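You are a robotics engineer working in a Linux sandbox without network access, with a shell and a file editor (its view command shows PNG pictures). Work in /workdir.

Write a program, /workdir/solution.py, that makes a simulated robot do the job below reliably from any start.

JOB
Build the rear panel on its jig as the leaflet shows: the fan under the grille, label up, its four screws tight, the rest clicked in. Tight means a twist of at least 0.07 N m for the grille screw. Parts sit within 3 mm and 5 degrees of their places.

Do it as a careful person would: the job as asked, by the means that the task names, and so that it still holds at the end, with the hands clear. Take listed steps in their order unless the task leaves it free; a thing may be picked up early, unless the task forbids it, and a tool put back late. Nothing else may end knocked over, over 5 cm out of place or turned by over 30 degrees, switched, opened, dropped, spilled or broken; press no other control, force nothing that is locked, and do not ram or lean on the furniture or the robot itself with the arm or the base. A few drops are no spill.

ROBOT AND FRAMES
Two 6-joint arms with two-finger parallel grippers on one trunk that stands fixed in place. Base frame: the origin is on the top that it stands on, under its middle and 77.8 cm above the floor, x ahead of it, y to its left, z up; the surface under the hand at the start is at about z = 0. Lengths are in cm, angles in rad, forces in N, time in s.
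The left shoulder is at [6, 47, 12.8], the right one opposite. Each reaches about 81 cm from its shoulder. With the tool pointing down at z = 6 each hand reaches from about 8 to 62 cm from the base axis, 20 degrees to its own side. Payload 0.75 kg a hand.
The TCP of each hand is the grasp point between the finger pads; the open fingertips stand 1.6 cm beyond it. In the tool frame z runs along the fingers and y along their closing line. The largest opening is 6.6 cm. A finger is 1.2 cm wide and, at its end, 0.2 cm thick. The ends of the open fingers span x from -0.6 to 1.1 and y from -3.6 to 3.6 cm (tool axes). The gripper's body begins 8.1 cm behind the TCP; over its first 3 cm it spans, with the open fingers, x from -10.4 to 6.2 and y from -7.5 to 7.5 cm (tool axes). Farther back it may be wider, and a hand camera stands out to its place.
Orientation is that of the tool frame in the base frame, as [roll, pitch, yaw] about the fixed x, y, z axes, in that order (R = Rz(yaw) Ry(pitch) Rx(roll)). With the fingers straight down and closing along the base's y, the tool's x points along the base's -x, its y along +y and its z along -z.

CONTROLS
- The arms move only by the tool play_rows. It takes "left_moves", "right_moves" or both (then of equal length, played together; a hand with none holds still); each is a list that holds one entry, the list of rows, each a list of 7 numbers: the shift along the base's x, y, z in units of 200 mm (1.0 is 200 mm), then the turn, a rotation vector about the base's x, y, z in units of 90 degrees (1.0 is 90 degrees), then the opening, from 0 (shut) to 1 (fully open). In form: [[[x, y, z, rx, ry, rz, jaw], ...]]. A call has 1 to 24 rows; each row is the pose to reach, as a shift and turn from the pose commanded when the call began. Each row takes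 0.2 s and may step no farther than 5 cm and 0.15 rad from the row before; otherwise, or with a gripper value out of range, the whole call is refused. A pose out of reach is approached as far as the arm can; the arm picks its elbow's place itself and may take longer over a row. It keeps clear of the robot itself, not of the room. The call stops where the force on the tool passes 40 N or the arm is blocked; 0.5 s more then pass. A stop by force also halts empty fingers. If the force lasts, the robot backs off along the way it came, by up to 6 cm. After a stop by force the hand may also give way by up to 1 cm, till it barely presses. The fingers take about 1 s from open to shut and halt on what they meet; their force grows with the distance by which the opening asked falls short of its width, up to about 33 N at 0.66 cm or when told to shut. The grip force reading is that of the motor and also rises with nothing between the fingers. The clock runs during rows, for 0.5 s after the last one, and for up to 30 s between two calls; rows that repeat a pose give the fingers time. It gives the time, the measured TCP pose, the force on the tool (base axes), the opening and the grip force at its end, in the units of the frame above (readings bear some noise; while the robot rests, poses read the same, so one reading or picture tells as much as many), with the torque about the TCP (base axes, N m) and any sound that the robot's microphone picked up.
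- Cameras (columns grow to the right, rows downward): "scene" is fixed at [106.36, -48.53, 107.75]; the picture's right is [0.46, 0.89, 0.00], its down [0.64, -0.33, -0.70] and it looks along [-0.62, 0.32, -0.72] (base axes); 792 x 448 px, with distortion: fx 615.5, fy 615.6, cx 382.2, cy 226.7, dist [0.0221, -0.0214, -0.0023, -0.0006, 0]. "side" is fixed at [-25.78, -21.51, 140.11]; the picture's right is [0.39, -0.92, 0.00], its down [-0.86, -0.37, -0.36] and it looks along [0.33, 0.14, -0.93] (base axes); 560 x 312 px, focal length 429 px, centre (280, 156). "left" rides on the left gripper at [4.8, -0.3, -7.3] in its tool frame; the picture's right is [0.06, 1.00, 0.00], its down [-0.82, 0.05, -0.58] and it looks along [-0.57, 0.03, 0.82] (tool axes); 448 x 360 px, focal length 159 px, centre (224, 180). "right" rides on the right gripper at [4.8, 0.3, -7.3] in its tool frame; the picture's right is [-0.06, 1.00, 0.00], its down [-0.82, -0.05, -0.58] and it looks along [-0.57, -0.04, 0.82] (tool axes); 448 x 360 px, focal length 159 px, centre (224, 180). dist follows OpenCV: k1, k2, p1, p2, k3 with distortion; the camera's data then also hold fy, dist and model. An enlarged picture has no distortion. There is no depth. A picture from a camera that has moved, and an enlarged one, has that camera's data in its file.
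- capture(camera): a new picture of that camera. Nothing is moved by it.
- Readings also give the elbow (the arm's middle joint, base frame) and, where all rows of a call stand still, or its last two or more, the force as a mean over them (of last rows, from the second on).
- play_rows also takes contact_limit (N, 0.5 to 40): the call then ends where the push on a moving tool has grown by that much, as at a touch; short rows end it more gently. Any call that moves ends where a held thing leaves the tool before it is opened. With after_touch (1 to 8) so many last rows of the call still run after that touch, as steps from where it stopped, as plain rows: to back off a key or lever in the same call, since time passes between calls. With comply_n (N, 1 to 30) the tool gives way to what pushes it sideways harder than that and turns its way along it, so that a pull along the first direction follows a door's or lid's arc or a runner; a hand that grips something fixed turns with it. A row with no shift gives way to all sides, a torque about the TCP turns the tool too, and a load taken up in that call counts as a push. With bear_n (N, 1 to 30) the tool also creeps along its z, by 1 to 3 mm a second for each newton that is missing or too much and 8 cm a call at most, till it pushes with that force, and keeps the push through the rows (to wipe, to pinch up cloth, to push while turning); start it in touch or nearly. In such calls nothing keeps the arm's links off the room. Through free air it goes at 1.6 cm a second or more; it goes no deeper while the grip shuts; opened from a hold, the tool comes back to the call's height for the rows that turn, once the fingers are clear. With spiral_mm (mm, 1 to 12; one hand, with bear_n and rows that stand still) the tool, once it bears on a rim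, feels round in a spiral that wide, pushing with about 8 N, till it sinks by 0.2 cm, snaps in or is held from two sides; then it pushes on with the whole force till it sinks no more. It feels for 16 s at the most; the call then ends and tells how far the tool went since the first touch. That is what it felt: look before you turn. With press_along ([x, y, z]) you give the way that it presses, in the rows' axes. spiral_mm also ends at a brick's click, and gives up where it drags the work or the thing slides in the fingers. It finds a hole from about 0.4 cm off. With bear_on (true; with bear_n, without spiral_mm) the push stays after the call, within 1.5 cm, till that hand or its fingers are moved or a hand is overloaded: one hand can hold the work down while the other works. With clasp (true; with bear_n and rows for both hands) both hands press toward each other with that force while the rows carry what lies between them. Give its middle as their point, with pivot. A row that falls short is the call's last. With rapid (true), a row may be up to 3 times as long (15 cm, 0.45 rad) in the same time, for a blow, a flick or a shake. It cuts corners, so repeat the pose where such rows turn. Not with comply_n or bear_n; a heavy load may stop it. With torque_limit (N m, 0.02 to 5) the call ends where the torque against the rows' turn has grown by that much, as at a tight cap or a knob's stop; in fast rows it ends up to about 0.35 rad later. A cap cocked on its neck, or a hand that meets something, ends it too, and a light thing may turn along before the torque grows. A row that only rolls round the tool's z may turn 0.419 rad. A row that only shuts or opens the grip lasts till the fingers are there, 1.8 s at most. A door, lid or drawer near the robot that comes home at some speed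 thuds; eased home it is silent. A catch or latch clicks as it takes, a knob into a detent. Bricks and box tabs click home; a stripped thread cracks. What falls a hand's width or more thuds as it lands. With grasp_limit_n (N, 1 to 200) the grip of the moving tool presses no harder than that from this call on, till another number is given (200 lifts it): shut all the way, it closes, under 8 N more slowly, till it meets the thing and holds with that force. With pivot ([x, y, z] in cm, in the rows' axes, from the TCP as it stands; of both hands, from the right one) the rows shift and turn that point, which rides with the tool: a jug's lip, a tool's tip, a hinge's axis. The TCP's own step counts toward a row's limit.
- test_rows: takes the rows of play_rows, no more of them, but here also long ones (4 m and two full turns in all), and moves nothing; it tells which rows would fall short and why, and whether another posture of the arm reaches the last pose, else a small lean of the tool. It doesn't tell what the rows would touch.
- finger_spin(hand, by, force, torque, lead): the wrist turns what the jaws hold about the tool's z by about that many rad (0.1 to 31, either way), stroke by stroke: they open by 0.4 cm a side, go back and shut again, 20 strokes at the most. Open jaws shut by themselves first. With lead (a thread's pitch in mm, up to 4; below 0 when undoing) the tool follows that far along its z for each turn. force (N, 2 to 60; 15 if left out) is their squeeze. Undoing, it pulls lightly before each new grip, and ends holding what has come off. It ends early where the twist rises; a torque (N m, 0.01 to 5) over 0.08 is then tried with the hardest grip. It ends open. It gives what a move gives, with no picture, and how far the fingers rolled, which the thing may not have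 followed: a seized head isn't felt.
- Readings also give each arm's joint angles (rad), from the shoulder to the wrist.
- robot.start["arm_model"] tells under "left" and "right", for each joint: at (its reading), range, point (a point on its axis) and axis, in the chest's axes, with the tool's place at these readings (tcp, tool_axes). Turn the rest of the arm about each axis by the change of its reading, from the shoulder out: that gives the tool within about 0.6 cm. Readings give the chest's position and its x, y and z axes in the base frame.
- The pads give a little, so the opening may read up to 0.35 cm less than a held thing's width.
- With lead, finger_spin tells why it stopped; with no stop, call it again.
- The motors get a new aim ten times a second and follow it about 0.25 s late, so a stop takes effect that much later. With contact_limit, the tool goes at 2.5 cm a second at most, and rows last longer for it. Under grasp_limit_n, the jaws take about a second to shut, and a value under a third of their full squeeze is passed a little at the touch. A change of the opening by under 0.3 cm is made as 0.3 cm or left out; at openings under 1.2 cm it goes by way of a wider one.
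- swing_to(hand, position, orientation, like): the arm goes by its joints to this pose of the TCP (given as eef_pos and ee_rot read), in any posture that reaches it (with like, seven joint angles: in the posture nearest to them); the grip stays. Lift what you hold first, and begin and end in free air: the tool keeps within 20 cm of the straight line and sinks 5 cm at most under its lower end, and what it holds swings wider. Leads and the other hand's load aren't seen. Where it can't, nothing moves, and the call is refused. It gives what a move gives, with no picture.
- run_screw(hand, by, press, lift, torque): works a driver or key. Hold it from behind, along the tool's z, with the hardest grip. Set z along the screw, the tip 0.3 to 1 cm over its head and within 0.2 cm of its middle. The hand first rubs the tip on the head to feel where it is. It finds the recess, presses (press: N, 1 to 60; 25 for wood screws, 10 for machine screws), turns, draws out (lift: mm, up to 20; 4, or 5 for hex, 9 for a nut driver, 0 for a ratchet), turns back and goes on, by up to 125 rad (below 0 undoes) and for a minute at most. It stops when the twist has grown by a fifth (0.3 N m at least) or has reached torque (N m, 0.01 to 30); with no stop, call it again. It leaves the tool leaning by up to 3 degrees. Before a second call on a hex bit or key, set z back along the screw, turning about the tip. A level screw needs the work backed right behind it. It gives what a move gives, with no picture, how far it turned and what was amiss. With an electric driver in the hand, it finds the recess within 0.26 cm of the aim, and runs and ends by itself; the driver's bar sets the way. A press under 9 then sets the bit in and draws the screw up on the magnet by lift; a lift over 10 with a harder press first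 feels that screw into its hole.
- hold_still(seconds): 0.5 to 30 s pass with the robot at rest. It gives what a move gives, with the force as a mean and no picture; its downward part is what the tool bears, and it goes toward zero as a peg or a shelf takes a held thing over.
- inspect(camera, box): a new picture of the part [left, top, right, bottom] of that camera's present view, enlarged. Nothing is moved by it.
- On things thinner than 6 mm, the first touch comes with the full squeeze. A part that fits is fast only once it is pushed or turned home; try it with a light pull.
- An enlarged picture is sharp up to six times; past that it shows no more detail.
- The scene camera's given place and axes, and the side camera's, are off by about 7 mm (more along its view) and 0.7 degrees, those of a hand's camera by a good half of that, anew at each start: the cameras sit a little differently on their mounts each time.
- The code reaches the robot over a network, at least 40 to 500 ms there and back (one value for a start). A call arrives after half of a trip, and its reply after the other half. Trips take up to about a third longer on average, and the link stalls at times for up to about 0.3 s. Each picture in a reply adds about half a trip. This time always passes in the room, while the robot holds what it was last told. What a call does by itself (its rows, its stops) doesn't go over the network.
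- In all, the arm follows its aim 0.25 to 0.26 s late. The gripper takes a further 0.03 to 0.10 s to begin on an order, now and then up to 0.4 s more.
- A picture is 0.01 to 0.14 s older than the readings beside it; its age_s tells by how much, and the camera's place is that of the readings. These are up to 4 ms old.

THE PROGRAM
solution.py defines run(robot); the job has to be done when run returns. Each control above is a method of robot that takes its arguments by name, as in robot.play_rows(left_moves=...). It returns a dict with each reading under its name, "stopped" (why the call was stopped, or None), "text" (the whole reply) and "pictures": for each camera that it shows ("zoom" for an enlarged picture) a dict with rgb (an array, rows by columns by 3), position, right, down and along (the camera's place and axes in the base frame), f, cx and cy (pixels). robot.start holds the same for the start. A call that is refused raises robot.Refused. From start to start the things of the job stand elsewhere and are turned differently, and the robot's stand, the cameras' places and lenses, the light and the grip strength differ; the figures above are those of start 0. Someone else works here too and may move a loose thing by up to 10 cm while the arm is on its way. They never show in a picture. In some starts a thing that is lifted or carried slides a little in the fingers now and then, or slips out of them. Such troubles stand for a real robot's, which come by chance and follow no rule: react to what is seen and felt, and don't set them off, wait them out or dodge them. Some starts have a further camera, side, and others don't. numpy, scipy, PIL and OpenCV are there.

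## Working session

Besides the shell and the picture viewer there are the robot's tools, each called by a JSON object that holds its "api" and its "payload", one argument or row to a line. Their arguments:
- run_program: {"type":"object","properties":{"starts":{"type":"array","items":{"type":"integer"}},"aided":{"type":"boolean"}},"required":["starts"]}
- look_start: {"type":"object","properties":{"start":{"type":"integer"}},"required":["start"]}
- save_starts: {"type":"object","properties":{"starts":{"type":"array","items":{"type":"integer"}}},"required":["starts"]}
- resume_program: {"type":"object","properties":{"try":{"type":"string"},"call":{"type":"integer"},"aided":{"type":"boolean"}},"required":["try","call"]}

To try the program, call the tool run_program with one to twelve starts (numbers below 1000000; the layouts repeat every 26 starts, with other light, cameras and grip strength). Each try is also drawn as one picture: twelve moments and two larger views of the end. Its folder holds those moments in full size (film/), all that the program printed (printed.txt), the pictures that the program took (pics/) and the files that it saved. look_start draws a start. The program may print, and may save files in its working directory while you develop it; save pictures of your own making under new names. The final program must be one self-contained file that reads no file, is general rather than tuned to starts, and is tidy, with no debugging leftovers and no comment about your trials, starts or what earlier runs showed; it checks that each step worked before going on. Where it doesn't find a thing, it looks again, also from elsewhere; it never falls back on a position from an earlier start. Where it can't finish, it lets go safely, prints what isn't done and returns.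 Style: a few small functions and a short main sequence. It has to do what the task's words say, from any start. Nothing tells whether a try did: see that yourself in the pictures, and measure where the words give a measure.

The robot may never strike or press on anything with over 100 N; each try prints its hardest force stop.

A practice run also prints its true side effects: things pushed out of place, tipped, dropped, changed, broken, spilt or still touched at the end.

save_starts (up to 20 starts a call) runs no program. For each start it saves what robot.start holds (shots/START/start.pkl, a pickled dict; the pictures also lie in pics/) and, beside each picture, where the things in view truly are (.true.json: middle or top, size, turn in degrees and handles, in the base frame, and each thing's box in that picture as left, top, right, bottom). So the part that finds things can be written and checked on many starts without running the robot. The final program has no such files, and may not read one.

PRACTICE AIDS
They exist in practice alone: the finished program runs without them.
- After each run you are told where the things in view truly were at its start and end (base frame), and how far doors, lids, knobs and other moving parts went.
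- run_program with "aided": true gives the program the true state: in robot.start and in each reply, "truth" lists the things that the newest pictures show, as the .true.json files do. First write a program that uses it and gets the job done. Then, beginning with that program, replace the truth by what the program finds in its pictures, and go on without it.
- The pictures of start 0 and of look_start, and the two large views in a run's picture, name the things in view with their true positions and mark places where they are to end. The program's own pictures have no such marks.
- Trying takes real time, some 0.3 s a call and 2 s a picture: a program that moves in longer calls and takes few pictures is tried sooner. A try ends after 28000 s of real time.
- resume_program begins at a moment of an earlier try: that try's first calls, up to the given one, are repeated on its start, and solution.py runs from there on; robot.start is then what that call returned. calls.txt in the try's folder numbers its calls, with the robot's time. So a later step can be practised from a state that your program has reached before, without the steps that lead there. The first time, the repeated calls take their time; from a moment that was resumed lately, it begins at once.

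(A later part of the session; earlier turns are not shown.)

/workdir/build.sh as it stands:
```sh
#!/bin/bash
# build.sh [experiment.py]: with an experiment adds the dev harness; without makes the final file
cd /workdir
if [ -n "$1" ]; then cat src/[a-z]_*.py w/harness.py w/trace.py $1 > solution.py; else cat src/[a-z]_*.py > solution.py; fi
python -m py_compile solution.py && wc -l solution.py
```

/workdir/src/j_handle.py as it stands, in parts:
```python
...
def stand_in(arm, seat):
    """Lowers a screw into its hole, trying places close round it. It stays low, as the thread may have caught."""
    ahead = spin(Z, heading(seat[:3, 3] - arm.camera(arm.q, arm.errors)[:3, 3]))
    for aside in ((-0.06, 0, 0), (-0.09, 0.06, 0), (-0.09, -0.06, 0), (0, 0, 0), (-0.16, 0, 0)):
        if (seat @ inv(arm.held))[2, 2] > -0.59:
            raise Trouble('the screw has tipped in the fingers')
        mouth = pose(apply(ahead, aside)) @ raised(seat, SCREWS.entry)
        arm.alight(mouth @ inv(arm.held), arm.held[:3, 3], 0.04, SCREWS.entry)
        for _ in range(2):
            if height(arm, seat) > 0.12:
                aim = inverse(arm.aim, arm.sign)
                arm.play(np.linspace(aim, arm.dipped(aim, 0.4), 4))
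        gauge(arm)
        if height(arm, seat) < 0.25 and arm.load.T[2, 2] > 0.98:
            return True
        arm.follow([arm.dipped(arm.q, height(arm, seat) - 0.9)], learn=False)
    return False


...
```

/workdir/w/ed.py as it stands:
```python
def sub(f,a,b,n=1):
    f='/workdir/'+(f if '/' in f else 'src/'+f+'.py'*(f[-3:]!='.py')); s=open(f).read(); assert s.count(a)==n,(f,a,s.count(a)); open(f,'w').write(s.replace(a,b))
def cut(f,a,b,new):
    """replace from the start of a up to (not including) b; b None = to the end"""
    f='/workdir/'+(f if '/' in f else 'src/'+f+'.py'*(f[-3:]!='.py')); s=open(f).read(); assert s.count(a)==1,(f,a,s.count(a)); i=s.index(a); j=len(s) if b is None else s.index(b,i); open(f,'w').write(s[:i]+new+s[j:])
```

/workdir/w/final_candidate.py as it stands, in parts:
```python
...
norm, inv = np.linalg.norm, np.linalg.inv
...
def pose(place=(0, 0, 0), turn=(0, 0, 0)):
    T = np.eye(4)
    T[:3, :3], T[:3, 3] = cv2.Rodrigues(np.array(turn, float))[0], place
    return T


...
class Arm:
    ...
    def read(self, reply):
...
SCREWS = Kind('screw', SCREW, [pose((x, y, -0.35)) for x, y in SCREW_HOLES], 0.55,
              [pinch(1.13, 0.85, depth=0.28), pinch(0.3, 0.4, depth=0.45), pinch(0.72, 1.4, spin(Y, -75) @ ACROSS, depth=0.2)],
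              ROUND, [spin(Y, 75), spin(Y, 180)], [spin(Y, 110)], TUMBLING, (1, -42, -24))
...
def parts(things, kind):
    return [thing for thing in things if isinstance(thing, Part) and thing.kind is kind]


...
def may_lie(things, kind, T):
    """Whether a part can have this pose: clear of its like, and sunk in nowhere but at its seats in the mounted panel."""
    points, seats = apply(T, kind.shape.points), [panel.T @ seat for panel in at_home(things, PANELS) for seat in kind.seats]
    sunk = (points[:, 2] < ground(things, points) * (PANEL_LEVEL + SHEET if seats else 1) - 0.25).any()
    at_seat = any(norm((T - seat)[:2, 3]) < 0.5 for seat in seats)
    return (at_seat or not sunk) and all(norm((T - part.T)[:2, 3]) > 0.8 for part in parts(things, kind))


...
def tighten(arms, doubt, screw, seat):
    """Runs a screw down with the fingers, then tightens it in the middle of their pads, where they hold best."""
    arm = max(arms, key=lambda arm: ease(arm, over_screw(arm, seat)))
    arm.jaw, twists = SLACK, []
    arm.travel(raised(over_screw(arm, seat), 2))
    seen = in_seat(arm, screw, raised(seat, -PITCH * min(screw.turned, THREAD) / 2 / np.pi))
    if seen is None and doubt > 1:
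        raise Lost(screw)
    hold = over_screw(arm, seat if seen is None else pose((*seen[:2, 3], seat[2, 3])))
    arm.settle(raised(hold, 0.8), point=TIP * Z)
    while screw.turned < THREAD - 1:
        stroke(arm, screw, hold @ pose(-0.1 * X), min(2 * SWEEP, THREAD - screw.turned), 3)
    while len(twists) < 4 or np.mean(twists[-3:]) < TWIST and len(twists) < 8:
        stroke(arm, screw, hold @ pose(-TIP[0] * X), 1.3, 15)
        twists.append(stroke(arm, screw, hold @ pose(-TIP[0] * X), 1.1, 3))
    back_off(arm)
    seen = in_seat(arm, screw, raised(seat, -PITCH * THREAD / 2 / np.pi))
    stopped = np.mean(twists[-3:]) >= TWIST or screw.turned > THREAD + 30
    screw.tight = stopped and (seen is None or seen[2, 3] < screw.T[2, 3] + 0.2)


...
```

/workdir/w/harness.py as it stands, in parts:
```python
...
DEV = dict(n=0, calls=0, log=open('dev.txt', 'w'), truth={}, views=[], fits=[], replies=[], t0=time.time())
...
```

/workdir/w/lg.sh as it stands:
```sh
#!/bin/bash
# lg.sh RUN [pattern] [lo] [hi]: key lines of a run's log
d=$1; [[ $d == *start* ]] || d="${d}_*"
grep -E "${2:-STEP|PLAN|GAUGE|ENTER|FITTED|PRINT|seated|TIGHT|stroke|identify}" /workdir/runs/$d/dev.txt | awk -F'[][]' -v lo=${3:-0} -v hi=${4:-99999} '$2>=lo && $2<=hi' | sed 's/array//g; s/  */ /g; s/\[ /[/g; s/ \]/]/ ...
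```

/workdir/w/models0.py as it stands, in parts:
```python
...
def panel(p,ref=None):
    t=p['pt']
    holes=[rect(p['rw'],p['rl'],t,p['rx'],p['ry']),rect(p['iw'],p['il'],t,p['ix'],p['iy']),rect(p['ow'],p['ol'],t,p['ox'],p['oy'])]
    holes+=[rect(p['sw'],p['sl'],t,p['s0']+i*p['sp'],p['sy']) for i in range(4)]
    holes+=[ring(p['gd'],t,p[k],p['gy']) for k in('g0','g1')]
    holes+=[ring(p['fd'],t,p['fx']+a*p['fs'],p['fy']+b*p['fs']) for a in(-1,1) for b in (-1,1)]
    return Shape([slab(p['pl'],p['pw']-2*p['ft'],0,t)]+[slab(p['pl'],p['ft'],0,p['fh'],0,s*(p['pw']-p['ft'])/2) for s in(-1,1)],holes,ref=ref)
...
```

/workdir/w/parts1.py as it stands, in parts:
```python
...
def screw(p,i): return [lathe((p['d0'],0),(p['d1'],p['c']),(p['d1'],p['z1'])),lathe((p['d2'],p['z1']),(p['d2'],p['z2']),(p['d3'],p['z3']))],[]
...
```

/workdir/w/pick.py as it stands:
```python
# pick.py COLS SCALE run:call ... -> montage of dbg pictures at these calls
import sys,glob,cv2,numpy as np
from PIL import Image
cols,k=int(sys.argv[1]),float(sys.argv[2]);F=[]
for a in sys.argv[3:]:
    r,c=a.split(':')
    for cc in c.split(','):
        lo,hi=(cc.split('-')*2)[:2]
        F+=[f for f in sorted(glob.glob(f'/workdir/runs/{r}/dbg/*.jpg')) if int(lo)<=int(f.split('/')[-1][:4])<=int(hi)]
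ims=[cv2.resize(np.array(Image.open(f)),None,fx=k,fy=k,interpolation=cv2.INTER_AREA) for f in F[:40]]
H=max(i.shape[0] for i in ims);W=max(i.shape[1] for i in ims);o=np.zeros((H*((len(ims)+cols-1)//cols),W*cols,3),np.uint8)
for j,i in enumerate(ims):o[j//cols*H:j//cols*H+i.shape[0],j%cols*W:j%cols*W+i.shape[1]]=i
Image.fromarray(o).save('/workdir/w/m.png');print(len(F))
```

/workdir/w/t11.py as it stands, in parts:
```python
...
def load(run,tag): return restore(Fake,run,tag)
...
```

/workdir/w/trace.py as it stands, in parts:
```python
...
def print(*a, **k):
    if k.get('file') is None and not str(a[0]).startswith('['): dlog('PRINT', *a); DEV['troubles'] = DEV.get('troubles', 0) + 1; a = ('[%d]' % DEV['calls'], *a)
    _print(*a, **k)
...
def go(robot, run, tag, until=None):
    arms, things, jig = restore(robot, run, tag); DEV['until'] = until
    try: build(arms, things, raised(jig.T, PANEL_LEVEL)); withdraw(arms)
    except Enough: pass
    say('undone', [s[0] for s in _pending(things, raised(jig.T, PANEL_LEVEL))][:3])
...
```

```bash
cd /workdir; W=170 w/lg.sh 085_start102 "STEP|PLAN|GAUGE|ENTER|FITTED|SEATED|PRINT|RUMMAGE|PECK|STROKE" 200 740 | awk 'NR<=24 || /\[(6|7)[0-9][0-9]\]/'
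```

```text
[206] GAUGE screw change [-0.04 0.14 0.12 1.08 -0.88 2.23] vs nominal [0.09 0.05 -0.18 -0.85 -0.86 -2.17] w 0.78 depth 9.12
[213] STEP fit fan 1
[213] PLAN fan right from [7.8 -15.9 1.2] to [21.2 1. 1.] z 1.00 final True lean 0 0 w 6 0.1 s
[225] GAUGE fan change [0.03 -0.03 -0.05 -0.1 -0.25 0.21] vs nominal [0.02 -0.01 0.04 0.34 -0.02 -0.09] w 5.9 depth 9.36
[228] GAUGE fan change [-0. -0.01 -0. 0.03 0.09 -0.] vs nominal [0.03 -0. 0.04 0.25 -0.05 -0.09] w 5.9 depth 9.35
[233] GAUGE fan change [-0. -0. 0. -0.05 -0. 0.01] vs nominal [0.03 -0. 0.03 0.25 -0. -0.09] w 5.9 depth 9.35
[240] ENTER lay_in True [0.01 0.07 0.06 0.24 -0.05 -0.08] [1.2, 4.0, 10.1] False
[243] SEATED fan [-0. 0.03 0.03 -0. -0.04 -0.04] ([20.8, 1.0, 2.3], -90.0, 0)
[243] FITTED fan [21.2 0.99 2.25] ([20.8, 1.0, 2.3], -90.0, 0)
[243] STEP fit panel 1
[243] PLAN panel right from [36.2 -5.3 0.8] to [21.1 -7. 3.5] z 1.00 final True lean 0 0 w 0.15 0.1 s
[255] GAUGE panel change [-0.06 0. -0.09 0.25 0.98 0.02] vs nominal [-0.04 0.03 0.13 -1.09 -0.18 -0.01] w 0.13 depth 9.20
[257] GAUGE panel change [-0. -0.01 -0.02 -0.15 0.18 -0.] vs nominal [-0.03 0.03 0.15 -1.27 -0.03 -0.01] w 0.13 depth 9.21
[261] GAUGE panel change [0. -0. -0. 0.13 -0.11 0.01] vs nominal [-0.03 0.03 0.15 -1.16 -0.16 -0.02] w 0.13 depth 9.21
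[264] ENTER lay_in True [0.02 0. -0. -0.11 -0.13 0.11] [-0.6, 3.3, 7.9] False
[267] SEATED panel [0.01 0.01 -0.07 -0.19 -0.12 0.25] ([20.8, -7.0, 4.3], -90.0, 0)
[267] FITTED panel [21.1 -7.01 4.3] ([20.8, -7.0, 4.3], -90.0, 0)
[267] STEP fit screw 1
[267] PLAN screw right from [9.9 7.9 0.3] to [34. -16.7 0.2] z 0.26 final False lean 3 3 w 0.85 4.0 s
[279] GAUGE screw change [-0.01 0.23 0. -0.66 -3.63 0.2] vs nominal [-0.16 -0. 0.09 0.97 3.02 -0.18] w 0.78 depth 9.02
[287] PLAN screw left from [28. 18. 0.4] to [18.7 3.5 3.2] z 1.00 final True lean 45 30 w 0.85 2.1 s
[301] GAUGE screw change [-0.05 0. 0.1 2.78 1.68 0.16] vs nominal [-0.08 -0.01 -0.03 0.11 2.67 -0.07] w 0.78 depth 10.26
[305] GAUGE screw change [-0. -0.02 -0. -0.41 -0.01 -0.14] vs nominal [-0.09 -0. -0.02 -0.05 2.36 0.19] w 0.78 depth 10.28
[307] GAUGE screw change [-0.02 0. 0. 0.19 0.65 -0.06] vs nominal [-0.1 -0.02 -0.02 0.51 2.08 -0.08] w 0.78 depth 10.28
[602] STROKE 3 0.00 turned 53.75 w 0.78 M 0.0 Fz 0.6
[611] PRINT tighten screw 1: the fingers miss the screw
[613] SEATED screw False ([23.3, 3.5, 3.8], -133.0, 0)
[629] PRINT tighten screw 1: the fingers miss the screw
[631] SEATED screw False ([23.3, 3.5, 3.8], -133.0, 0)
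[631] PRINT tighten screw 1: the screw is not where it was
[631] STEP fit screw 1
[641] RUMMAGE screw True [('0.85 0.83', [21.9, 1.2, 4.1]), ('0.81 0.83', [20.2, 2.6, 4.3])] ([23.3, 3.5, 3.8], -133.0, 0) 17 s
[641] STEP clear the jig
[641] PLAN screw left from [21.9 1.2 4.1] to [25.4 18.3 0.2] z 0.26 final False lean 2 3 w 0.85 13.5 s
[651] PRINT clear the jig: the screw is not where it was
[651] STEP fit screw 1
[658] RUMMAGE screw True [('0.85 0.89', [21.4, 0.8, 3.9]), ('0.86 0.83', [21.0, 1.0, 4.3])] ([23.3, -1.5, 3.8], 175.0, 0) 16 s
[658] STEP clear the jig
[658] PLAN screw left from [21.4 0.8 3.9] to [25.7 17.4 0.2] z 0.26 final False lean 8 8 w 1.4 20.8 s
[668] PRINT clear the jig: the screw is not where it was
[668] STEP fit screw 1
[675] RUMMAGE screw True [('0.88 0.83', [22.3, 1.0, 3.5]), ('0.87 0.83', [21.6, 1.0, 3.8])] ([23.3, 3.5, 3.8], -133.0, 0) 16 s
[675] STEP clear the jig
[675] PLAN screw right from [21.9 1.1 4.1] to [34. -16.7 0.2] z 0.26 final False lean 16 3 w 0.85 15.4 s
[689] PRINT clear the jig: the screw is not where it was
[689] STEP fit screw 1
[698] RUMMAGE screw True [('0.78 0.76', [22.0, 1.2, 4.1]), ('0.76 0.75', [21.0, 1.3, 4.1])] ([23.3, 3.5, 3.8], -133.0, 0) 18 s
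[698] STEP clear the jig
[698] PLAN none screw [21.9 0.78 3.85]
[698] PLAN makeshift left w 1.0999999999999999 lean 1 room 0.25
[717] PRINT clear the jig: the screw is not where it was
[717] STEP fit screw 1
[724] RUMMAGE screw True [('0.89 0.85', [22.0, 1.1, 3.8]), ('0.83 0.84', [21.1, 1.4, 3.9])] ([23.3, 3.5, 3.8], -133.0, 0) 18 s
[724] STEP clear the jig
[724] PLAN none screw [21.96 1.11 3.84]
[724] PLAN makeshift left w 1.4 lean 0 room 0.24
[738] PRINT clear the jig: the screw is not where it was
[738] STEP fit screw 1
[738] PRINT enough
[738] PRINT real 980 s, 738 calls
```

```bash
cd /workdir; W=170 w/lg.sh 085_start102 "STEP|GAUGE|ENTER|FITTED|SEATED|PRINT|RUMMAGE|PECK|STROKE" 305 375; echo ...;  W=170 w/lg.sh 085_start102 "STEP|ENTER|FITTED|SEATED|PRINT|STROKE" 440 631; python w/pick.py 5 0.62 085_start102:305-345,505-530,611-641
```

```text
[305] GAUGE screw change [-0. -0.02 -0. -0.41 -0.01 -0.14] vs nominal [-0.09 -0. -0.02 -0.05 2.36 0.19] w 0.78 depth 10.28
[307] GAUGE screw change [-0.02 0. 0. 0.19 0.65 -0.06] vs nominal [-0.1 -0.02 -0.02 0.51 2.08 -0.08] w 0.78 depth 10.28
[315] PECK
[318] GAUGE screw change [0.05 0.04 0.01 2.96 -2.78 -0.02] vs nominal [-0.05 -0.01 -0.06 0.33 6.15 -0.01] w 0.78 depth 10.27
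[330] PECK
[333] GAUGE screw change [0.05 0.05 -0.02 5.29 -4.61 -0.07] vs nominal [0.02 -0.01 -0.09 0.24 13.16 0.02] w 0.78 depth 10.29
[333] ENTER stand_in True [0.06 -0.08 0.22 5.25 -3.53 0.29] [-3.3, 5.0, 12.9] False
[336] SEATED screw [0.01 0.03 -0.59 -0.36 0.24 0.02] ([18.0, 3.3, 3.9], 67.0, 62)
[338] SEATED screw [-0.09 0.11 0.22 -1.95 -1.11 0.] ([18.0, 3.3, 3.9], 67.0, 62)
[338] FITTED screw [18.74 3.53 3.85] ([18.0, 3.3, 3.9], 67.0, 62)
[338] STEP fit screw 2
[350] GAUGE screw change [0.04 0.02 0.08 -0.57 0.03 0.2] vs nominal [-0.11 -0. 0.1 0.45 0.04 0.17] w 0.78 depth 9.32
[353] GAUGE screw change [-0.02 -0.01 0.01 -0.19 -0.12 -0.08] vs nominal [-0.1 -0.01 0.08 0.66 -0.04 0.14] w 0.78 depth 9.29
[356] GAUGE screw change [-0.01 0. 0.01 0.22 -0.36 0.05] vs nominal [-0.1 -0. 0.07 0.5 -0.43 0.17] w 0.78 depth 9.28
[363] PECK
[366] GAUGE screw change [-0.01 0.01 0. 0.42 0.19 0.05] vs nominal [-0.1 0.01 0.06 0.09 -0.32 0.34] w 0.78 depth 9.27
[366] ENTER stand_in True [-0.07 0.02 -0.07 0.13 -0.27 0.3] [-1.7, -4.1, 8.0] False
[369] SEATED screw [-0.05 -0.04 -0.13 -0.26 0.22 0.04] ([23.3, -1.5, 3.8], 175.0, 0)
[369] FITTED screw [23.67 -1.54 3.85] ([23.3, -1.5, 3.8], 175.0, 0)
[369] STEP fit screw 3
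...
[450] STROKE 3 -0.04 turned 5.29 w 1.33 M -0.04 Fz 5.2
[456] STROKE 3 -0.03 turned 10.58 w 0.81 M -0.03 Fz 3.2
[463] STROKE 3 0.00 turned 15.87 w 0.81 M 0.0 Fz 1.4
[470] STROKE 3 0.02 turned 21.17 w 0.81 M 0.02 Fz 0.0
[478] STROKE 3 0.01 turned 26.46 w 0.81 M 0.01 Fz 2.0
[484] STROKE 3 0.01 turned 31.75 w 0.78 M 0.01 Fz -0.3
[494] STROKE 3 -0.03 turned 37.04 w 0.81 M -0.03 Fz 0.7
[502] STROKE 15 0.02 turned 38.34 w 0.78 M 0.04 Fz -2.3
[509] STROKE 3 0.02 turned 39.43 w 0.81 M 0.02 Fz 0.3
[518] STROKE 15 0.02 turned 40.72 w 0.78 M -0.02 Fz -0.4
[525] STROKE 3 0.03 turned 41.81 w 0.78 M 0.03 Fz 1.2
[534] STROKE 15 0.01 turned 43.10 w 1.35 M 0.03 Fz 0.1
[542] STROKE 3 0.01 turned 44.20 w 0.78 M 0.01 Fz 0.4
[549] STROKE 15 0.00 turned 45.50 w 0.75 M 0.03 Fz 0.8
[555] STROKE 3 0.04 turned 46.59 w 1.35 M 0.04 Fz 0.2
[563] STROKE 15 0.04 turned 47.88 w 0.81 M 0.0 Fz -2.6
[572] STROKE 3 -0.02 turned 48.98 w 0.75 M -0.02 Fz 0.2
[579] STROKE 15 -0.02 turned 50.27 w 0.81 M 0.01 Fz -1.1
[585] STROKE 3 0.02 turned 51.36 w 1.3 M 0.02 Fz -0.5
[595] STROKE 15 -0.03 turned 52.66 w 0.78 M 0.05 Fz -2.0
[602] STROKE 3 0.00 turned 53.75 w 0.78 M 0.0 Fz 0.6
[611] PRINT tighten screw 1: the fingers miss the screw
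[613] SEATED screw False ([23.3, 3.5, 3.8], -133.0, 0)
[629] PRINT tighten screw 1: the fingers miss the screw
[631] SEATED screw False ([23.3, 3.5, 3.8], -133.0, 0)
[631] PRINT tighten screw 1: the screw is not where it was
[631] STEP fit screw 1
13
```

View /workdir/w/m.png

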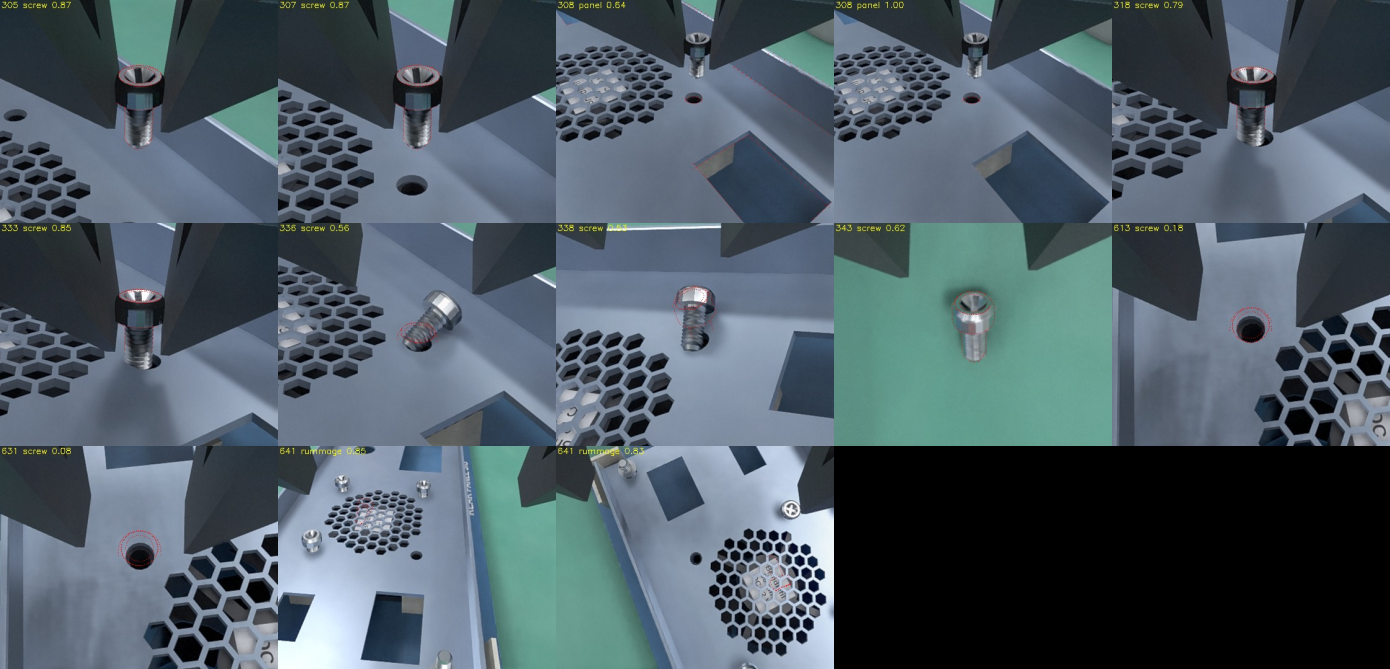

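```bash
cd /workdir; cat > w/t50.py <<'E'
import glob,re,numpy as np
num=r'-?\d+\.?\d*'
ent=[];chk=[];tig=[]
for f in sorted(glob.glob('runs/0[678][0-9]_*/dev.txt')):
    if int(f.split('/')[1][:3])<77: continue
    L=open(f).read().split('\n'); step=''; last=None; e=None; n=0
    for l in L:
        if 'STEP' in l: step=l; n=0
        if 'fit screw share' in l: last=float(l.split('share')[1].split()[0])
        if 'ENTER stand_in True' in l:
            e=[float(x) for x in re.findall(num,l.split('True')[1].split(']')[0])]; ent.append((f.split('/')[1],l.split()[0],e)); n=0
        if 'SEATED screw' in l:
            d=l.split('SEATED screw')[1]
            v=None if d.strip().startswith('False') else [float(x) for x in re.findall(num,d.split(']')[0])]
            (tig if 'tighten' in step else chk).append((f.split('/')[1],l.split()[0],n,last,v,d.split('(')[-1])); n+=1
E=np.array([e[2] for e in ent]); print(len(E),'height pct',np.percentile(E[:,2],[0,5,25,50,75,90,95,98,100]).round(2)); t=np.hypot(E[:,3],E[:,4]); print('tilt',np.percentile(t,[50,75,90,95,98,100]).round(1))
for e in ent:
    if e[2][2]>.08 or np.hypot(*e[2][3:5])>5: print(e)
print('check shares',np.percentile([c[3] for c in chk],[0,2,5,10,25,50,75]).round(2))
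for c in chk:
    if c[2]>0 or c[3]<.68 or c[4] is None or abs(c[4][2])>.2: print(c)
for k in (0,1):
    print('tighten',k,np.percentile([c[3] for c in tig if c[2]==k],[0,2,5,10,25,50,75]).round(2))
for c in tig:
    if c[3]<.55: print(c)
E
python w/t50.py
```

```text
172 height pct [-0.13 -0.07 -0.04 -0.02  0.03  0.08  0.1   0.12  0.22]
tilt [0.4 0.6 0.9 1.5 2.2 6.3]
('077_start41', '[292]', [-0.08, 0.02, 0.1, 0.17, 0.08, -0.01])
('077_start44', '[284]', [-0.14, -0.08, 0.21, -0.66, -0.65, 0.1])
('077_start49', '[288]', [-0.01, -0.02, 0.11, -0.27, -0.65, -0.1])
('078_start58', '[383]', [-0.09, -0.07, 0.1, -0.64, 0.12, 0.01])
('081_start62', '[455]', [0.03, -0.09, 0.1, -0.51, 0.31, -0.12])
('081_start73', '[311]', [-0.13, 0.09, 0.09, 0.37, 1.47, -0.39])
('081_start74', '[485]', [0.02, -0.04, 0.12, 0.19, -2.02, -0.31])
('081_start75', '[283]', [-0.1, -0.06, 0.09, -0.44, -0.32, -0.32])
('081_start77', '[414]', [0.02, -0.16, 0.09, -0.7, -0.34, -0.57])
('081_start79', '[497]', [-0.13, 0.07, 0.1, 1.14, 0.16, 0.02])
('081_start81', '[333]', [-0.1, 0.12, 0.12, 0.37, -0.25, -0.11])
('085_start101', '[280]', [-0.14, -0.09, 0.09, -0.58, -0.46, -0.13])
('085_start102', '[333]', [0.06, -0.08, 0.22, 5.25, -3.53, 0.29])
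('085_start105', '[256]', [-0.05, 0.12, 0.09, 0.71, 0.62, -0.18])
('085_start106', '[442]', [0.04, -0.17, 0.1, -0.66, 0.47, 0.45])
('085_start99', '[303]', [-0.06, 0.08, 0.09, -0.1, -0.16, -0.02])
check shares [0.53 0.66 0.68 0.71 0.75 0.8  0.84]
('077_start42', '[327]', 0, 0.67, [-0.05, 0.01, -0.19, 1.39, 0.96, -0.01], '[23.3, -1.6, 3.8], -155.0, 0)')
('077_start43', '[376]', 0, 0.67, [-0.03, -0.01, -0.1, 0.68, 1.27, -0.04], '[23.3, -1.5, 3.8], -156.0, 0)')
('077_start44', '[429]', 0, 0.73, [-0.03, -0.05, -0.21, -0.94, -1.49, 0.06], '[23.3, 3.5, 3.8], -94.0, 0)')
('077_start50', '[322]', 0, 0.65, [-0.03, 0.01, -0.12, 1.35, 1.71, 0.0], '[23.3, -1.5, 3.8], 165.0, 0)')
('077_start50', '[379]', 0, 0.6, [0.02, 0.0, -0.07, -1.45, -1.1, -0.03], '[18.3, -1.5, 3.8], -68.0, 0)')
('078_start54', '[392]', 0, 0.67, [-0.0, -0.02, -0.15, -0.63, 2.97, -0.01], '[28.3, 3.5, 3.8], 163.0, 0)')
('081_start75', '[286]', 0, 0.67, [-0.03, -0.03, -0.09, 1.11, 0.78, -0.05], '[28.3, 3.5, 3.8], -155.0, 0)')
('085_start102', '[336]', 0, 0.56, [0.01, 0.03, -0.59, -0.36, 0.24, 0.02], '[18.0, 3.3, 3.9], 67.0, 62)')
('085_start102', '[338]', 1, 0.53, [-0.09, 0.11, 0.22, -1.95, -1.11, 0.0], '[18.0, 3.3, 3.9], 67.0, 62)')
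tighten 0 [0.23 0.62 0.65 0.68 0.72 0.75 0.79]
tighten 1 [0.18 0.7  0.76 0.86 0.91 0.95 0.97]
('085_start102', '[433]', 0, 0.23, None, '[18.0, 3.3, 3.9], 67.0, 62)')
('085_start102', '[613]', 1, 0.18, None, '[23.3, 3.5, 3.8], -133.0, 0)')
('085_start102', '[631]', 2, 0.08, None, '[23.3, 3.5, 3.8], -133.0, 0)')
```

```bash
cd /workdir; cat src/b_vision.py src/c_models.py
```

```text
# ---------------------------------------------------------------- shapes and pictures

NEAREST = 2.0                                        # nothing nearer to a camera is drawn


def rect(length, width, z, x=0, y=0):
    return np.array([[x + a * length / 2, y + b * width / 2, z] for a, b in ((-1, -1), (1, -1), (1, 1), (-1, 1))])


def ring(diameter, z, x=0, y=0, corners=20):
    a = np.arange(corners) * 2 * np.pi / corners + 0.01
    return np.c_[x + diameter / 2 * np.cos(a), y + diameter / 2 * np.sin(a), np.full(corners, z)]


def box(length, width, low, high, x=0, y=0):
    return np.vstack([rect(length, width, low, x, y), rect(length, width, high, x, y)])


def rounded(length, width, radius, low, high):
    return np.vstack([box(length - 2 * radius * (1 - np.cos(a)), width - 2 * radius * (1 - np.sin(a)), low, high)
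                      for a in np.radians([0, 30, 60, 90])])


def plug(length, width, low, high, chamfer):
    return np.vstack([rect(length - 2 * chamfer, width - 2 * chamfer, low), box(length, width, low + chamfer, high)])


def lathe(*rings):
    return np.vstack([ring(diameter, z) for diameter, z in rings])


class Shape:
    """Convex solids, marks (anticlockwise outlines on upward faces), and sheets with holes.

    A sheet is a box with the outlines of the holes through it; it hides nothing.
    """

    def __init__(self, solids, marks=(), sheet=None, holes=()):
        self.solids = list(solids) + ([] if sheet is None else [sheet])
        self.points, self.opaque = np.vstack(self.solids), len(solids)
        self.faces, edges = [], []
        for solid in self.solids:
            hull = ConvexHull(solid)
            self.faces.append(np.unique(hull.equations.round(5), axis=0))
            for (i, corner), j in np.ndenumerate(hull.neighbors):
                a, b = hull.equations[[i, j], :3]
                if j > i and a @ b < 0.9999:
                    edges.append((*solid[np.delete(hull.simplices[i], corner)], a, b, a @ b < 0.8))
        rims = [(mark, Z, True) for mark in marks] + [(hole, Z, False) for hole in holes]
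        rims += [(hole * (1, 1, 0), -Z, False) for hole in holes]
        for rim, face, sharp in rims:
            for a, b in zip(rim, np.roll(rim, -1, 0)):
                edges.append((a, b, face, np.cross(Z, b - a), sharp))
        self.starts, self.ends, *self.sides, self.sharp = map(np.array, zip(*edges))
        self.middle = (self.points.min(0) + self.points.max(0)) / 2
        self.radius = norm(self.points - self.middle, axis=1).max()

    def distance(self, points):
        return np.min([(points @ faces[:, :3].T + faces[:, 3]).max(-1) for faces in self.faces], 0)

    def hides(self, eye, points, margin=-0.01):
        hidden = np.zeros(len(points), bool)
        for faces in self.faces[:self.opaque]:
            a, b = points @ faces[:, :3].T + faces[:, 3] - margin, faces[:, :3] @ eye + faces[:, 3] - margin
            cut = a / (a - b + 1e-12)
            enter, leave = np.where((a > 0) & (b <= 0), cut, 0), np.where((a <= 0) & (b > 0), cut, 1)
            hidden |= (enter.max(1) < leave.min(1)) & ~((a > 0) & (b > 0)).any(1)
        return hidden

    def visible_edges(self, view, T, spacing=4):
        """Points every few pixels along the outlines and creases in view, and their directions."""
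        eye = apply(inv(T), view.T[:3, 3])
        start, run = self.starts, self.ends - self.starts
        sight = eye - start - run / 2
        facing = ((np.array(self.sides) * sight).sum(-1) > 0).sum(0)
        count = norm(np.cross(run, sight), axis=1) / (sight ** 2).sum(1) * view.f / spacing
        count = np.minimum(count, 600) * ((facing == 1) | (facing == 2) & self.sharp)
        ends = np.r_[0, np.cumsum(count)]
        marks = np.arange(0.5, ends[-1])
        edge = np.searchsorted(ends, marks) - 1
        points = start[edge] + run[edge] * ((marks - ends[edge]) / count[edge])[:, None]
        keep = np.flatnonzero(view.sees(apply(T, points)))
        keep = keep[~self.hides(eye, points[keep])]
        return points[keep], run[edge[keep]]


class View:
    """A picture, its camera's pose, the (shape, pose) pairs that block its sight, and the ball that is heeded in it."""

    def __init__(self, picture, T, blockers=()):
        self.rgb, self.f, self.T, self.blockers = picture['rgb'], picture['f'], T, list(blockers)
        self.centre, self.scope = np.array([picture['cx'], picture['cy']]) - 0.5, (0, np.inf)
        self.smooth, self.edges = cv2.GaussianBlur(self.rgb.astype(np.float32), (0, 0), 0.8), None

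    def project(self, points):
        local = apply(inv(self.T), points)
        return local[..., :2] / np.maximum(local[..., 2:], 1e-3) * self.f + self.centre

    def on_level(self, pixels, z):
        rays = np.insert((np.asarray(pixels, float) - self.centre) / self.f, 2, 1, -1) @ self.T[:3, :3].T
        return self.T[:3, 3] + rays * (z - self.T[2, 3]) / np.minimum(rays[..., 2:], -1e-3)

    def sees(self, points):
        pixels = self.project(points)
        seen = (pixels > 3).all(1) & (pixels < np.array(self.rgb.shape[1::-1]) - 4).all(1)
        seen &= norm(points - self.scope[0], axis=1) < self.scope[1]
        for shape, T in self.blockers:
            seen[seen] = ~shape.hides(apply(inv(T), self.T[:3, 3]), apply(inv(T), points[seen]), 0.07)
        return seen

    def silhouette(self, solids, T):
        mask = np.zeros(self.rgb.shape[:2], np.uint8)
        for solid in solids:
            corners = apply(inv(self.T) @ T, solid)
            front, back = corners[corners[:, 2] > NEAREST], corners[corners[:, 2] <= NEAREST, None]
            cuts = front + (back - front) * (front[:, 2:] - NEAREST) / (front[:, 2:] - back[..., 2:])
            if len(front):
                pixels = self.project(apply(self.T, np.vstack([front, *cuts])))
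                cv2.fillConvexPoly(mask, cv2.convexHull((pixels * 16).astype(np.int32)), 1, shift=4)
        return mask

    def foreign(self):
        """The pixels that show neither the green bench nor the blue plate of the jig."""
        red, green, blue = np.moveaxis(self.smooth, -1, 0)
        tint, light = (green - red) / (green + red + 20), np.maximum(green, blue)
        ground = tint > max(np.percentile(tint, 85), 0.18) - 0.095
        return ~ground | (light < 0.35 * np.median(np.r_[light[ground], 0]))

    def colours(self, pixels):
        u, v = np.moveaxis(pixels.astype(np.float32), -1, 0)
        return cv2.remap(self.smooth, u, v, cv2.INTER_CUBIC, borderMode=cv2.BORDER_REPLICATE)

    def edginess(self, pixels, along):
        """How clearly an edge runs near each pixel in the direction given for it, from 0 to 1."""
        if self.edges is None:
            down, right = np.gradient(self.smooth, axis=(0, 1))
            slopes = [norm(down * np.cos(a) - right * np.sin(a), axis=2) for a in np.arange(8) * np.pi / 8]
            clear = np.clip((2 * np.array(slopes) - np.roll(slopes, 4, 0) - 3) / 10, 0, 1)
            self.edges = np.array([cv2.GaussianBlur(cv2.dilate(e, np.ones((3, 3))), (0, 0), 2) for e in clear])
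        u, v = np.moveaxis(np.clip(pixels, 0, np.array(self.rgb.shape[1::-1]) - 1).round().astype(int), -1, 0)
        return self.edges[(np.arctan2(along[:, 1], along[:, 0]) * 8 / np.pi).round().astype(int) % 8, v, u]

    def find_edges(self, points, directions, reach):
        """Looks across each model edge for the picture's edge: its pixel, normal and weight."""
        pixels = self.project(points)
        along = self.project(points + 1e-3 * directions) - pixels
        along /= norm(along, axis=1)[:, None] + 1e-12
        across = along[:, ::-1] * (1, -1)
        steps = np.arange(-reach - 1.5, reach + 1.6, 0.5)
        lines = pixels[:, None] + steps[:, None] * across[:, None]
        profile = sum(self.colours(lines + side * along[:, None]) for side in (-1.3, 0, 1.3)) / 3
        slope = norm(profile[:, 2:] - profile[:, :-2], axis=2)
        left, mid, right, steps = slope[:, :-2], slope[:, 1:-1], slope[:, 2:], steps[2:-2]
        merit = ((mid > left) & (mid >= right)) * np.sqrt(mid) * np.exp(-0.7 * (steps / reach) ** 2)
        best = np.arange(len(points)), merit.argmax(1)
        weight = np.clip((mid[best] - 3) / 10, 0, 1) * (merit[best] > 0)
        peak = 0.25 * (left - right)[best] / np.minimum((left - 2 * mid + right)[best], -1e-6)
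        return pixels + (steps[best[1]] + np.clip(peak, -0.5, 0.5))[:, None] * across, across, weight

    def slopes(self, points, across, origin):
        """How far the points move across their edges, in pixels, for a nudge about origin."""
        local = apply(inv(self.T), points)
        pull = np.c_[across, -(across * local[:, :2]).sum(1) / local[:, 2]] * self.f / local[:, 2:]
        pull = pull @ self.T[:3, :3].T
        return np.c_[pull, np.cross(points - origin, pull)]


class Fit:
    """The pose of a shape, refined till its edges lie on those in the view.

    spread is how far the guess may be off, as a nudge of the frame axes. share is the part of the shape's
    edges that was found, crosswise that of the edges across its length, snug the part that fits closely, and
    weight what the view tells of the pose. strain counts against a pose that is far from the guess.
    """

    def __init__(self, view, shape, guess, spread, reaches, axes=None, start=None):
        prior = inv(nudges(guess, spread, axes))
        prior, self.weight = prior.T @ prior, np.zeros((6, 6))
        self.share = self.crosswise = self.snug = 0.0
        self.T = guess if start is None else start
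        for reach in reaches:
            points, directions = shape.visible_edges(view, self.T)
            if not len(points):
                break
            pixels, across, found = view.find_edges(apply(self.T, points), directions @ self.T[:3, :3].T, reach)
            for _ in range(3):
                miss = ((pixels - view.project(apply(self.T, points))) * across).sum(1)
                slopes = view.slopes(apply(self.T, points), across, self.T[:3, 3])
                weighted = slopes.T * found / (1 + (3 * miss / reach) ** 2) / 4
                self.weight, self.share = weighted @ slopes, np.mean(found * (abs(miss) < 1.5))
                self.crosswise = np.average(found * (abs(miss) < 1.5), weights=1.01 - (directions[:, 0] / norm(directions, axis=1)) ** 2)
                self.snug = np.mean(found / (1 + (miss / 0.6) ** 2))
                pull = weighted @ miss - prior @ between(guess, self.T)
                self.T = nudge(self.T, np.linalg.solve(self.weight + prior, pull))
        self.strain = 0.006 * between(guess, self.T) @ prior @ between(guess, self.T)


def nudges(T, spread, axes):
    """As columns, the nudges of T that come of nudging the frame axes by each part of the spread."""
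    axes = pose(T[:3, 3]) if axes is None else axes
    R = axes[:3, :3]
    return np.block([[R, np.cross(R.T, T[:3, 3] - axes[:3, 3]).T], [0 * R, R]]) * spread


def seek(view, shape, guess, spread, axes=None):
    """The best fit from the likeliest of many poses scattered round the guess."""
    points, directions = shape.visible_edges(view, guess, 7)
    steps = np.random.default_rng(0).normal(size=(1500, 6)) @ nudges(guess, spread, axes).T
    if len(points):
        points, directions = apply(guess, points), directions @ guess[:3, :3].T
        moved = points + steps[:, None, :3] + np.cross(steps[:, None, 3:], points - guess[:3, 3])
        along = view.project(points + 1e-3 * directions) - view.project(points)
        steps = steps[np.argsort(-view.edginess(view.project(moved), along).mean(1))]
    starts = [guess] + [nudge(guess, step) for step in steps[:4]]
    fits = [Fit(view, shape, guess, spread, (7, 5, 3, 3), axes, start) for start in starts]
    return max(fits + [Fit(view, shape, guess, spread, (3, 3), axes)], key=lambda fit: fit.share - fit.strain)


# ---------------------------------------------------------------- the things of the job

TIP = np.array([0.35, 0, 1.64])                      # middle of the fingertips' end, in the tool frame
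OPEN, SHUT = 6.6, 0.06
FAN_X, PANEL_LEVEL, SHEET = -8, 3.5, 0.2
SCREW_HOLES = [(FAN_X + a, b) for a, b in ((-2.5, -2.5), (2.5, 2.5), (-2.5, 2.5), (2.5, -2.5))]
SLOT_XS = 8.9 + 2.032 * np.arange(4)


def corner_guides(x, half_x, half_y, leg_x, leg_y, straight, top, chamfer):
    profile = (0, 1), (0.5, 1), (0, straight), (chamfer, top), (0.5, top)
    for a, b in product((-1, 1), repeat=2):
        yield np.array([(x + a * (half_x + t), b * (half_y + s), z) for t, z in profile for s in (-leg_y, 0.5)])
        yield np.array([(x + a * (half_x + s), b * (half_y + t), z) for t, z in profile for s in (-leg_x, 0)])


def finger_section(opening, back):
    """The corners of one finger, so far behind its end."""
    return np.array([(x, opening / 2 + y, TIP[2] - back) for x in (-0.14 - 0.363 * back, 0.85 + 0.197 * back)
                     for y in (0.1 * back, min(0.155 + 0.465 * back, 2.9))])


def fingers(opening, *backs):
    finger = np.vstack([finger_section(opening, back) for back in backs])
    return Shape([finger, finger * (1, -1, 1)])


def blank(length, width, plug_length, plug_width, rib_length, rib_width):
    return Shape([plug(plug_length, plug_width, 0, 0.58, 0.12), box(length, width, 0.58, 0.69),
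                  box(rib_length, rib_width, 0.69, 1.7)])


def paddle(*profile):
    return np.array([(x, y, z) for x, top in profile for y in (-0.55, 0.55) for z in (1.6, top)])


JIG = Shape([box(36.4, 12.8, 0, 1),
             *(box(1.4, 1.2, 1, PANEL_LEVEL, x, y) for x in (-15.8, -3, 7, 15.8) for y in (-4.4, 4.4)),
             *corner_guides(FAN_X, 3.03, 3.03, 1.6, 1.1, 1.8, 2.2, 0.25),
             *corner_guides(0, 16.53, 5.03, 1.8, 1.3, 3.9, 4.4, 0.35)])
FLANGE = np.array([(x, y, z) for x in (-16.5, 16.5) for y, z in ((5, 0), (5, 1.6), (4.85, 1.6), (4.85, SHEET))])
PANEL = Shape([FLANGE, FLANGE * (1, -1, 1)], sheet=box(33, 9.7, 0, SHEET), holes=[
    rect(1.96, 1.34, SHEET, -14, 2.1), rect(2.75, 2, SHEET, -14, -2), rect(10, 3, SHEET, 2.2, -2.1),
    *(ring(0.59, SHEET, x, y) for x, y in SCREW_HOLES), *(ring(1.62, SHEET, x, 2.4) for x in (0, 4.4)),
    *(rect(1.15, 7.05, SHEET, x) for x in SLOT_XS)])
COVER = Shape([box(33, 9.7, 0, SHEET)])
FAN = Shape([rounded(6, 6, 0.3, 0, 0.35), rounded(6, 6, 0.3, 2.15, 2.5), lathe((5.95, 0.35), (5.95, 2.15)),
             *(lathe((0.8, 0.35), (0.8, 2.15)) + (x - FAN_X, y, 0) for x, y in SCREW_HOLES)],
            [rect(1.82, 1.82, 2.52), ring(5.68, 2.5, corners=32), *(ring(0.41, 2.5, x - FAN_X, y) for x, y in SCREW_HOLES)])
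SCREW = Shape([lathe((0.3, 0), (0.493, 0.155), (0.493, 0.975)), lathe((0.85, 0.975), (0.85, 1.3), (0.73, 1.4))],
              [ring(0.73, 1.4), ring(0.557, 1.4)])
ROCKER = Shape([plug(1.9, 1.28, 0, 1.3, 0.15), box(2.19, 1.55, 1.3, 1.6),
                paddle((-0.85, 1.8), (0, 1.89)), paddle((0, 1.89), (0.85, 2.15))])
INLET = Shape([plug(2.7, 1.95, 0, 1.8, 0.18), rounded(3.1, 2.4, 0.2, 1.8, 2.5)],
              [np.c_[[-1.2, 1.2, 1.2, 0.7, -0.7, -1.2], [-0.8, -0.8, 0.3, 0.8, 0.8, 0.3], [2.5] * 6]])
GROMMET = Shape([lathe((1.3, 0), (1.59, 0.19), (1.59, 0.7)), lathe((2.3, 0.7), (2.3, 1.3), (2.02, 1.42))])
PORT_BLANK = blank(10.6, 3.6, 9.94, 2.93, 4.4, 0.56)
SLOT_BLANK = blank(7.82, 1.71, 6.98, 1.09, 3.6, 0.47)
JIG_FITTINGS = [*JIG.solids[1:], box(8.2, 1, 1, 1.05, 0, -5.7), *(box(1, 1, 1, 1.2, x, y) for x in (-17.4, 17.4) for y in (-5.6, 5.6))]
LEAFLET = Shape([np.vstack([rect(42.5, 19, 0), rect(42.5, 4, 26.5, 0, 7.5)])])
DRIVER_STAND = Shape([box(20, 8.5, 0, 6, 0, -0.25), lathe((4.6, 6), (4.6, 20)) - (4.35, 0.5, 0), box(5.2, 6.2, 6, 23.5, 4.35, -0.8)])
SCREW_REST = Shape([box(11, 3, 0, 1.2)])
STRAY = Shape([box(3, 3, 0, 1)])                     # marks a spot where something unknown lies
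```

```bash
cd /workdir; python - <<'E'
exec(open('/workdir/w/ed.py').read())
sub('j_handle','arm.load.T[2, 2] > 0.98:','arm.load.T[2, 2] > 0.997:')
sub('k_job','    if seen is None and doubt > 1:','    if seen is None and (doubt > 1 or not screw.turned):')
sub('h_find','''    """Whether a part can have this pose: clear of its like, and sunk in nowhere but at its seats in the mounted panel."""
''','''    """Whether a part can have this pose: clear of its like, and sunk in nowhere but at its seats in the mounted panel.

    The mesh of the grille looks like a screw in any pose, so none is taken to lie there.
    """
''')
sub('h_find','''    return (at_seat or not sunk) and all(norm((T - part.T)[:2, 3]) > 0.8 for part in parts(things, kind))
''','''    on_mesh = kind is SCREWS and seats and norm((T @ pose(kind.shape.middle) - np.mean(seats, 0))[:2, 3]) < 2.6
    return (at_seat or not sunk) and not on_mesh and all(norm((T - part.T)[:2, 3]) > 0.8 for part in parts(things, kind))
''')
E
grep -n "checkpoint" runs/085_start102/dev.txt | head -20; ls runs/085_start102/film; cat > exp/res.py <<'E'
def experiment(robot): DEV['limit'] = 6; go(robot, '085_start102', 't1', 'tighten screw 2')
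E
./build.sh exp/res.py
```

```text
204:[150] checkpoint clearthejig 150
317:[213] checkpoint fan1 213
376:[243] checkpoint panel1 243
426:[267] checkpoint screw1 267
561:[338] checkpoint screw2 338
621:[369] checkpoint screw3 369
682:[400] checkpoint screw4 400
739:[428] checkpoint t1 428
1068:[631] checkpoint screw1 631
1081:[641] checkpoint clearthejig 641
1102:[651] checkpoint screw1 651
1112:[658] checkpoint clearthejig 658
1132:[668] checkpoint screw1 668
1142:[675] checkpoint clearthejig 675
1169:[689] checkpoint screw1 689
1181:[698] checkpoint clearthejig 698
1218:[717] checkpoint screw1 717
1228:[724] checkpoint clearthejig 724
1256:[738] checkpoint screw1 738
1258:[738] checkpoint end 738
00_0s.png
01_42s.png
02_101s.png
03_155s.png
04_251s.png
05_357s.png
06_565s.png
07_782s.png
08_967s.png
09_1129s.png
10_1416s.png
11_1639s.png
1975 solution.py
```

{"api": "resume_program", "payload": {
  "try": "085_start102",
  "call": 428,
  "aided": true
}}

```text
start 102: the program ran to its end; ended at 1300 s after 182 calls; force stops 0; side effects: none; picture: runs/086_start102/film.png
truly, at the start (base frame, cm): exhaust fan middle [7.6, -16.0, 1.3], turned -73.0 degrees; rear panel middle [35.9, -5.0, 0.8], turned -85.0 degrees; power inlet middle [14.5, 16.6, 1.3], turned -177.0 degrees; snap-in rocker middle [1.9, 31.7, 0.8], turned -62.0 degrees; port blank middle [45.2, 20.6, 0.9], turned 124.0 degrees; grommet middle [21.5, -39.7, 0.7], turned -54.0 degrees; grommet middle [-2.0, -26.9, 0.7], turned -57.0 degrees; slot blank middle [35.4, 42.7, 0.9], turned -77.0 degrees; slot blank middle [19.1, 25.4, 0.9], turned -155.0 degrees; slot blank middle [17.9, 39.5, 0.9], turned 165.0 degrees; slot blank middle [35.2, 28.0, 0.9], turned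 83.0 degrees; cross screwdriver middle [29.5, -33.6, 10.1], turned -90.0 degrees; electric cross screwdriver middle [29.4, -42.3, 15.9], turned -90.0 degrees; way bar (green end pushed in: it drives in; red: o middle [28.9, -42.3, 10.8], slid to 0.5 (shut -0.5, open 0.5); rear panel leaflet middle [57.0, -11.4, 13.3], turned -93.0 degrees; exhaust fan rotor middle [7.6, -16.0, 1.2], turned to 0.0 degrees (shut 0.0, open 360.0)
truly, at the end (base frame, cm): exhaust fan middle [20.8, 1.0, 2.3], turned -90.0 degrees; rear panel middle [20.8, -7.0, 4.3], turned -90.0 degrees; grille screw middle [23.3, 3.5, 3.8], turned -133.0 degrees; grille screw middle [18.3, 3.5, 3.4], turned 17.0 degrees; power inlet middle [14.5, 16.6, 1.3], turned -177.0 degrees; snap-in rocker middle [1.9, 31.7, 0.8], turned -62.0 degrees; port blank middle [45.2, 20.6, 0.9], turned 124.0 degrees; grommet middle [21.5, -39.7, 0.7], turned -54.0 degrees; grommet middle [-2.0, -26.9, 0.7], turned -57.0 degrees; slot blank middle [35.4, 42.7, 0.9], turned -77.0 degrees; slot blank middle [19.1, 25.4, 0.9], turned -155.0 degrees; slot blank middle [17.9, 39.5, 0.9], turned 165.0 degrees; slot blank middle [35.2, 28.0, 0.9], turned 83.0 degrees; exhaust fan rotor middle [20.8, 1.0, 2.2], turned to -1.1 degrees (shut 0.0, open 360.0); electric cross screwdriver middle [29.4, -42.3, 15.9], turned -90.0 degrees; way bar (green end pushed in: it drives in; red: o middle [28.9, -42.3, 10.8], slid to 0.5 (shut -0.5, open 0.5)
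truly, parts that move: way bar (green end pushed in: it drives in; red: o slides from -5 (shut) to 5 (open) mm: 5 at the start, 5 to 5 on the way, 5 at the end; exhaust fan rotor turns from 0 (shut) to 360 (open) degrees: 0 at the start, -1.3 to 0.1 on the way, -1.1 at the end
[433] tighten screw 1: the screw is not where it was
[610] undone ['tighten screw 2', 'tighten screw 3', 'tighten screw 4']
[610] real 454 s, 610 calls
```

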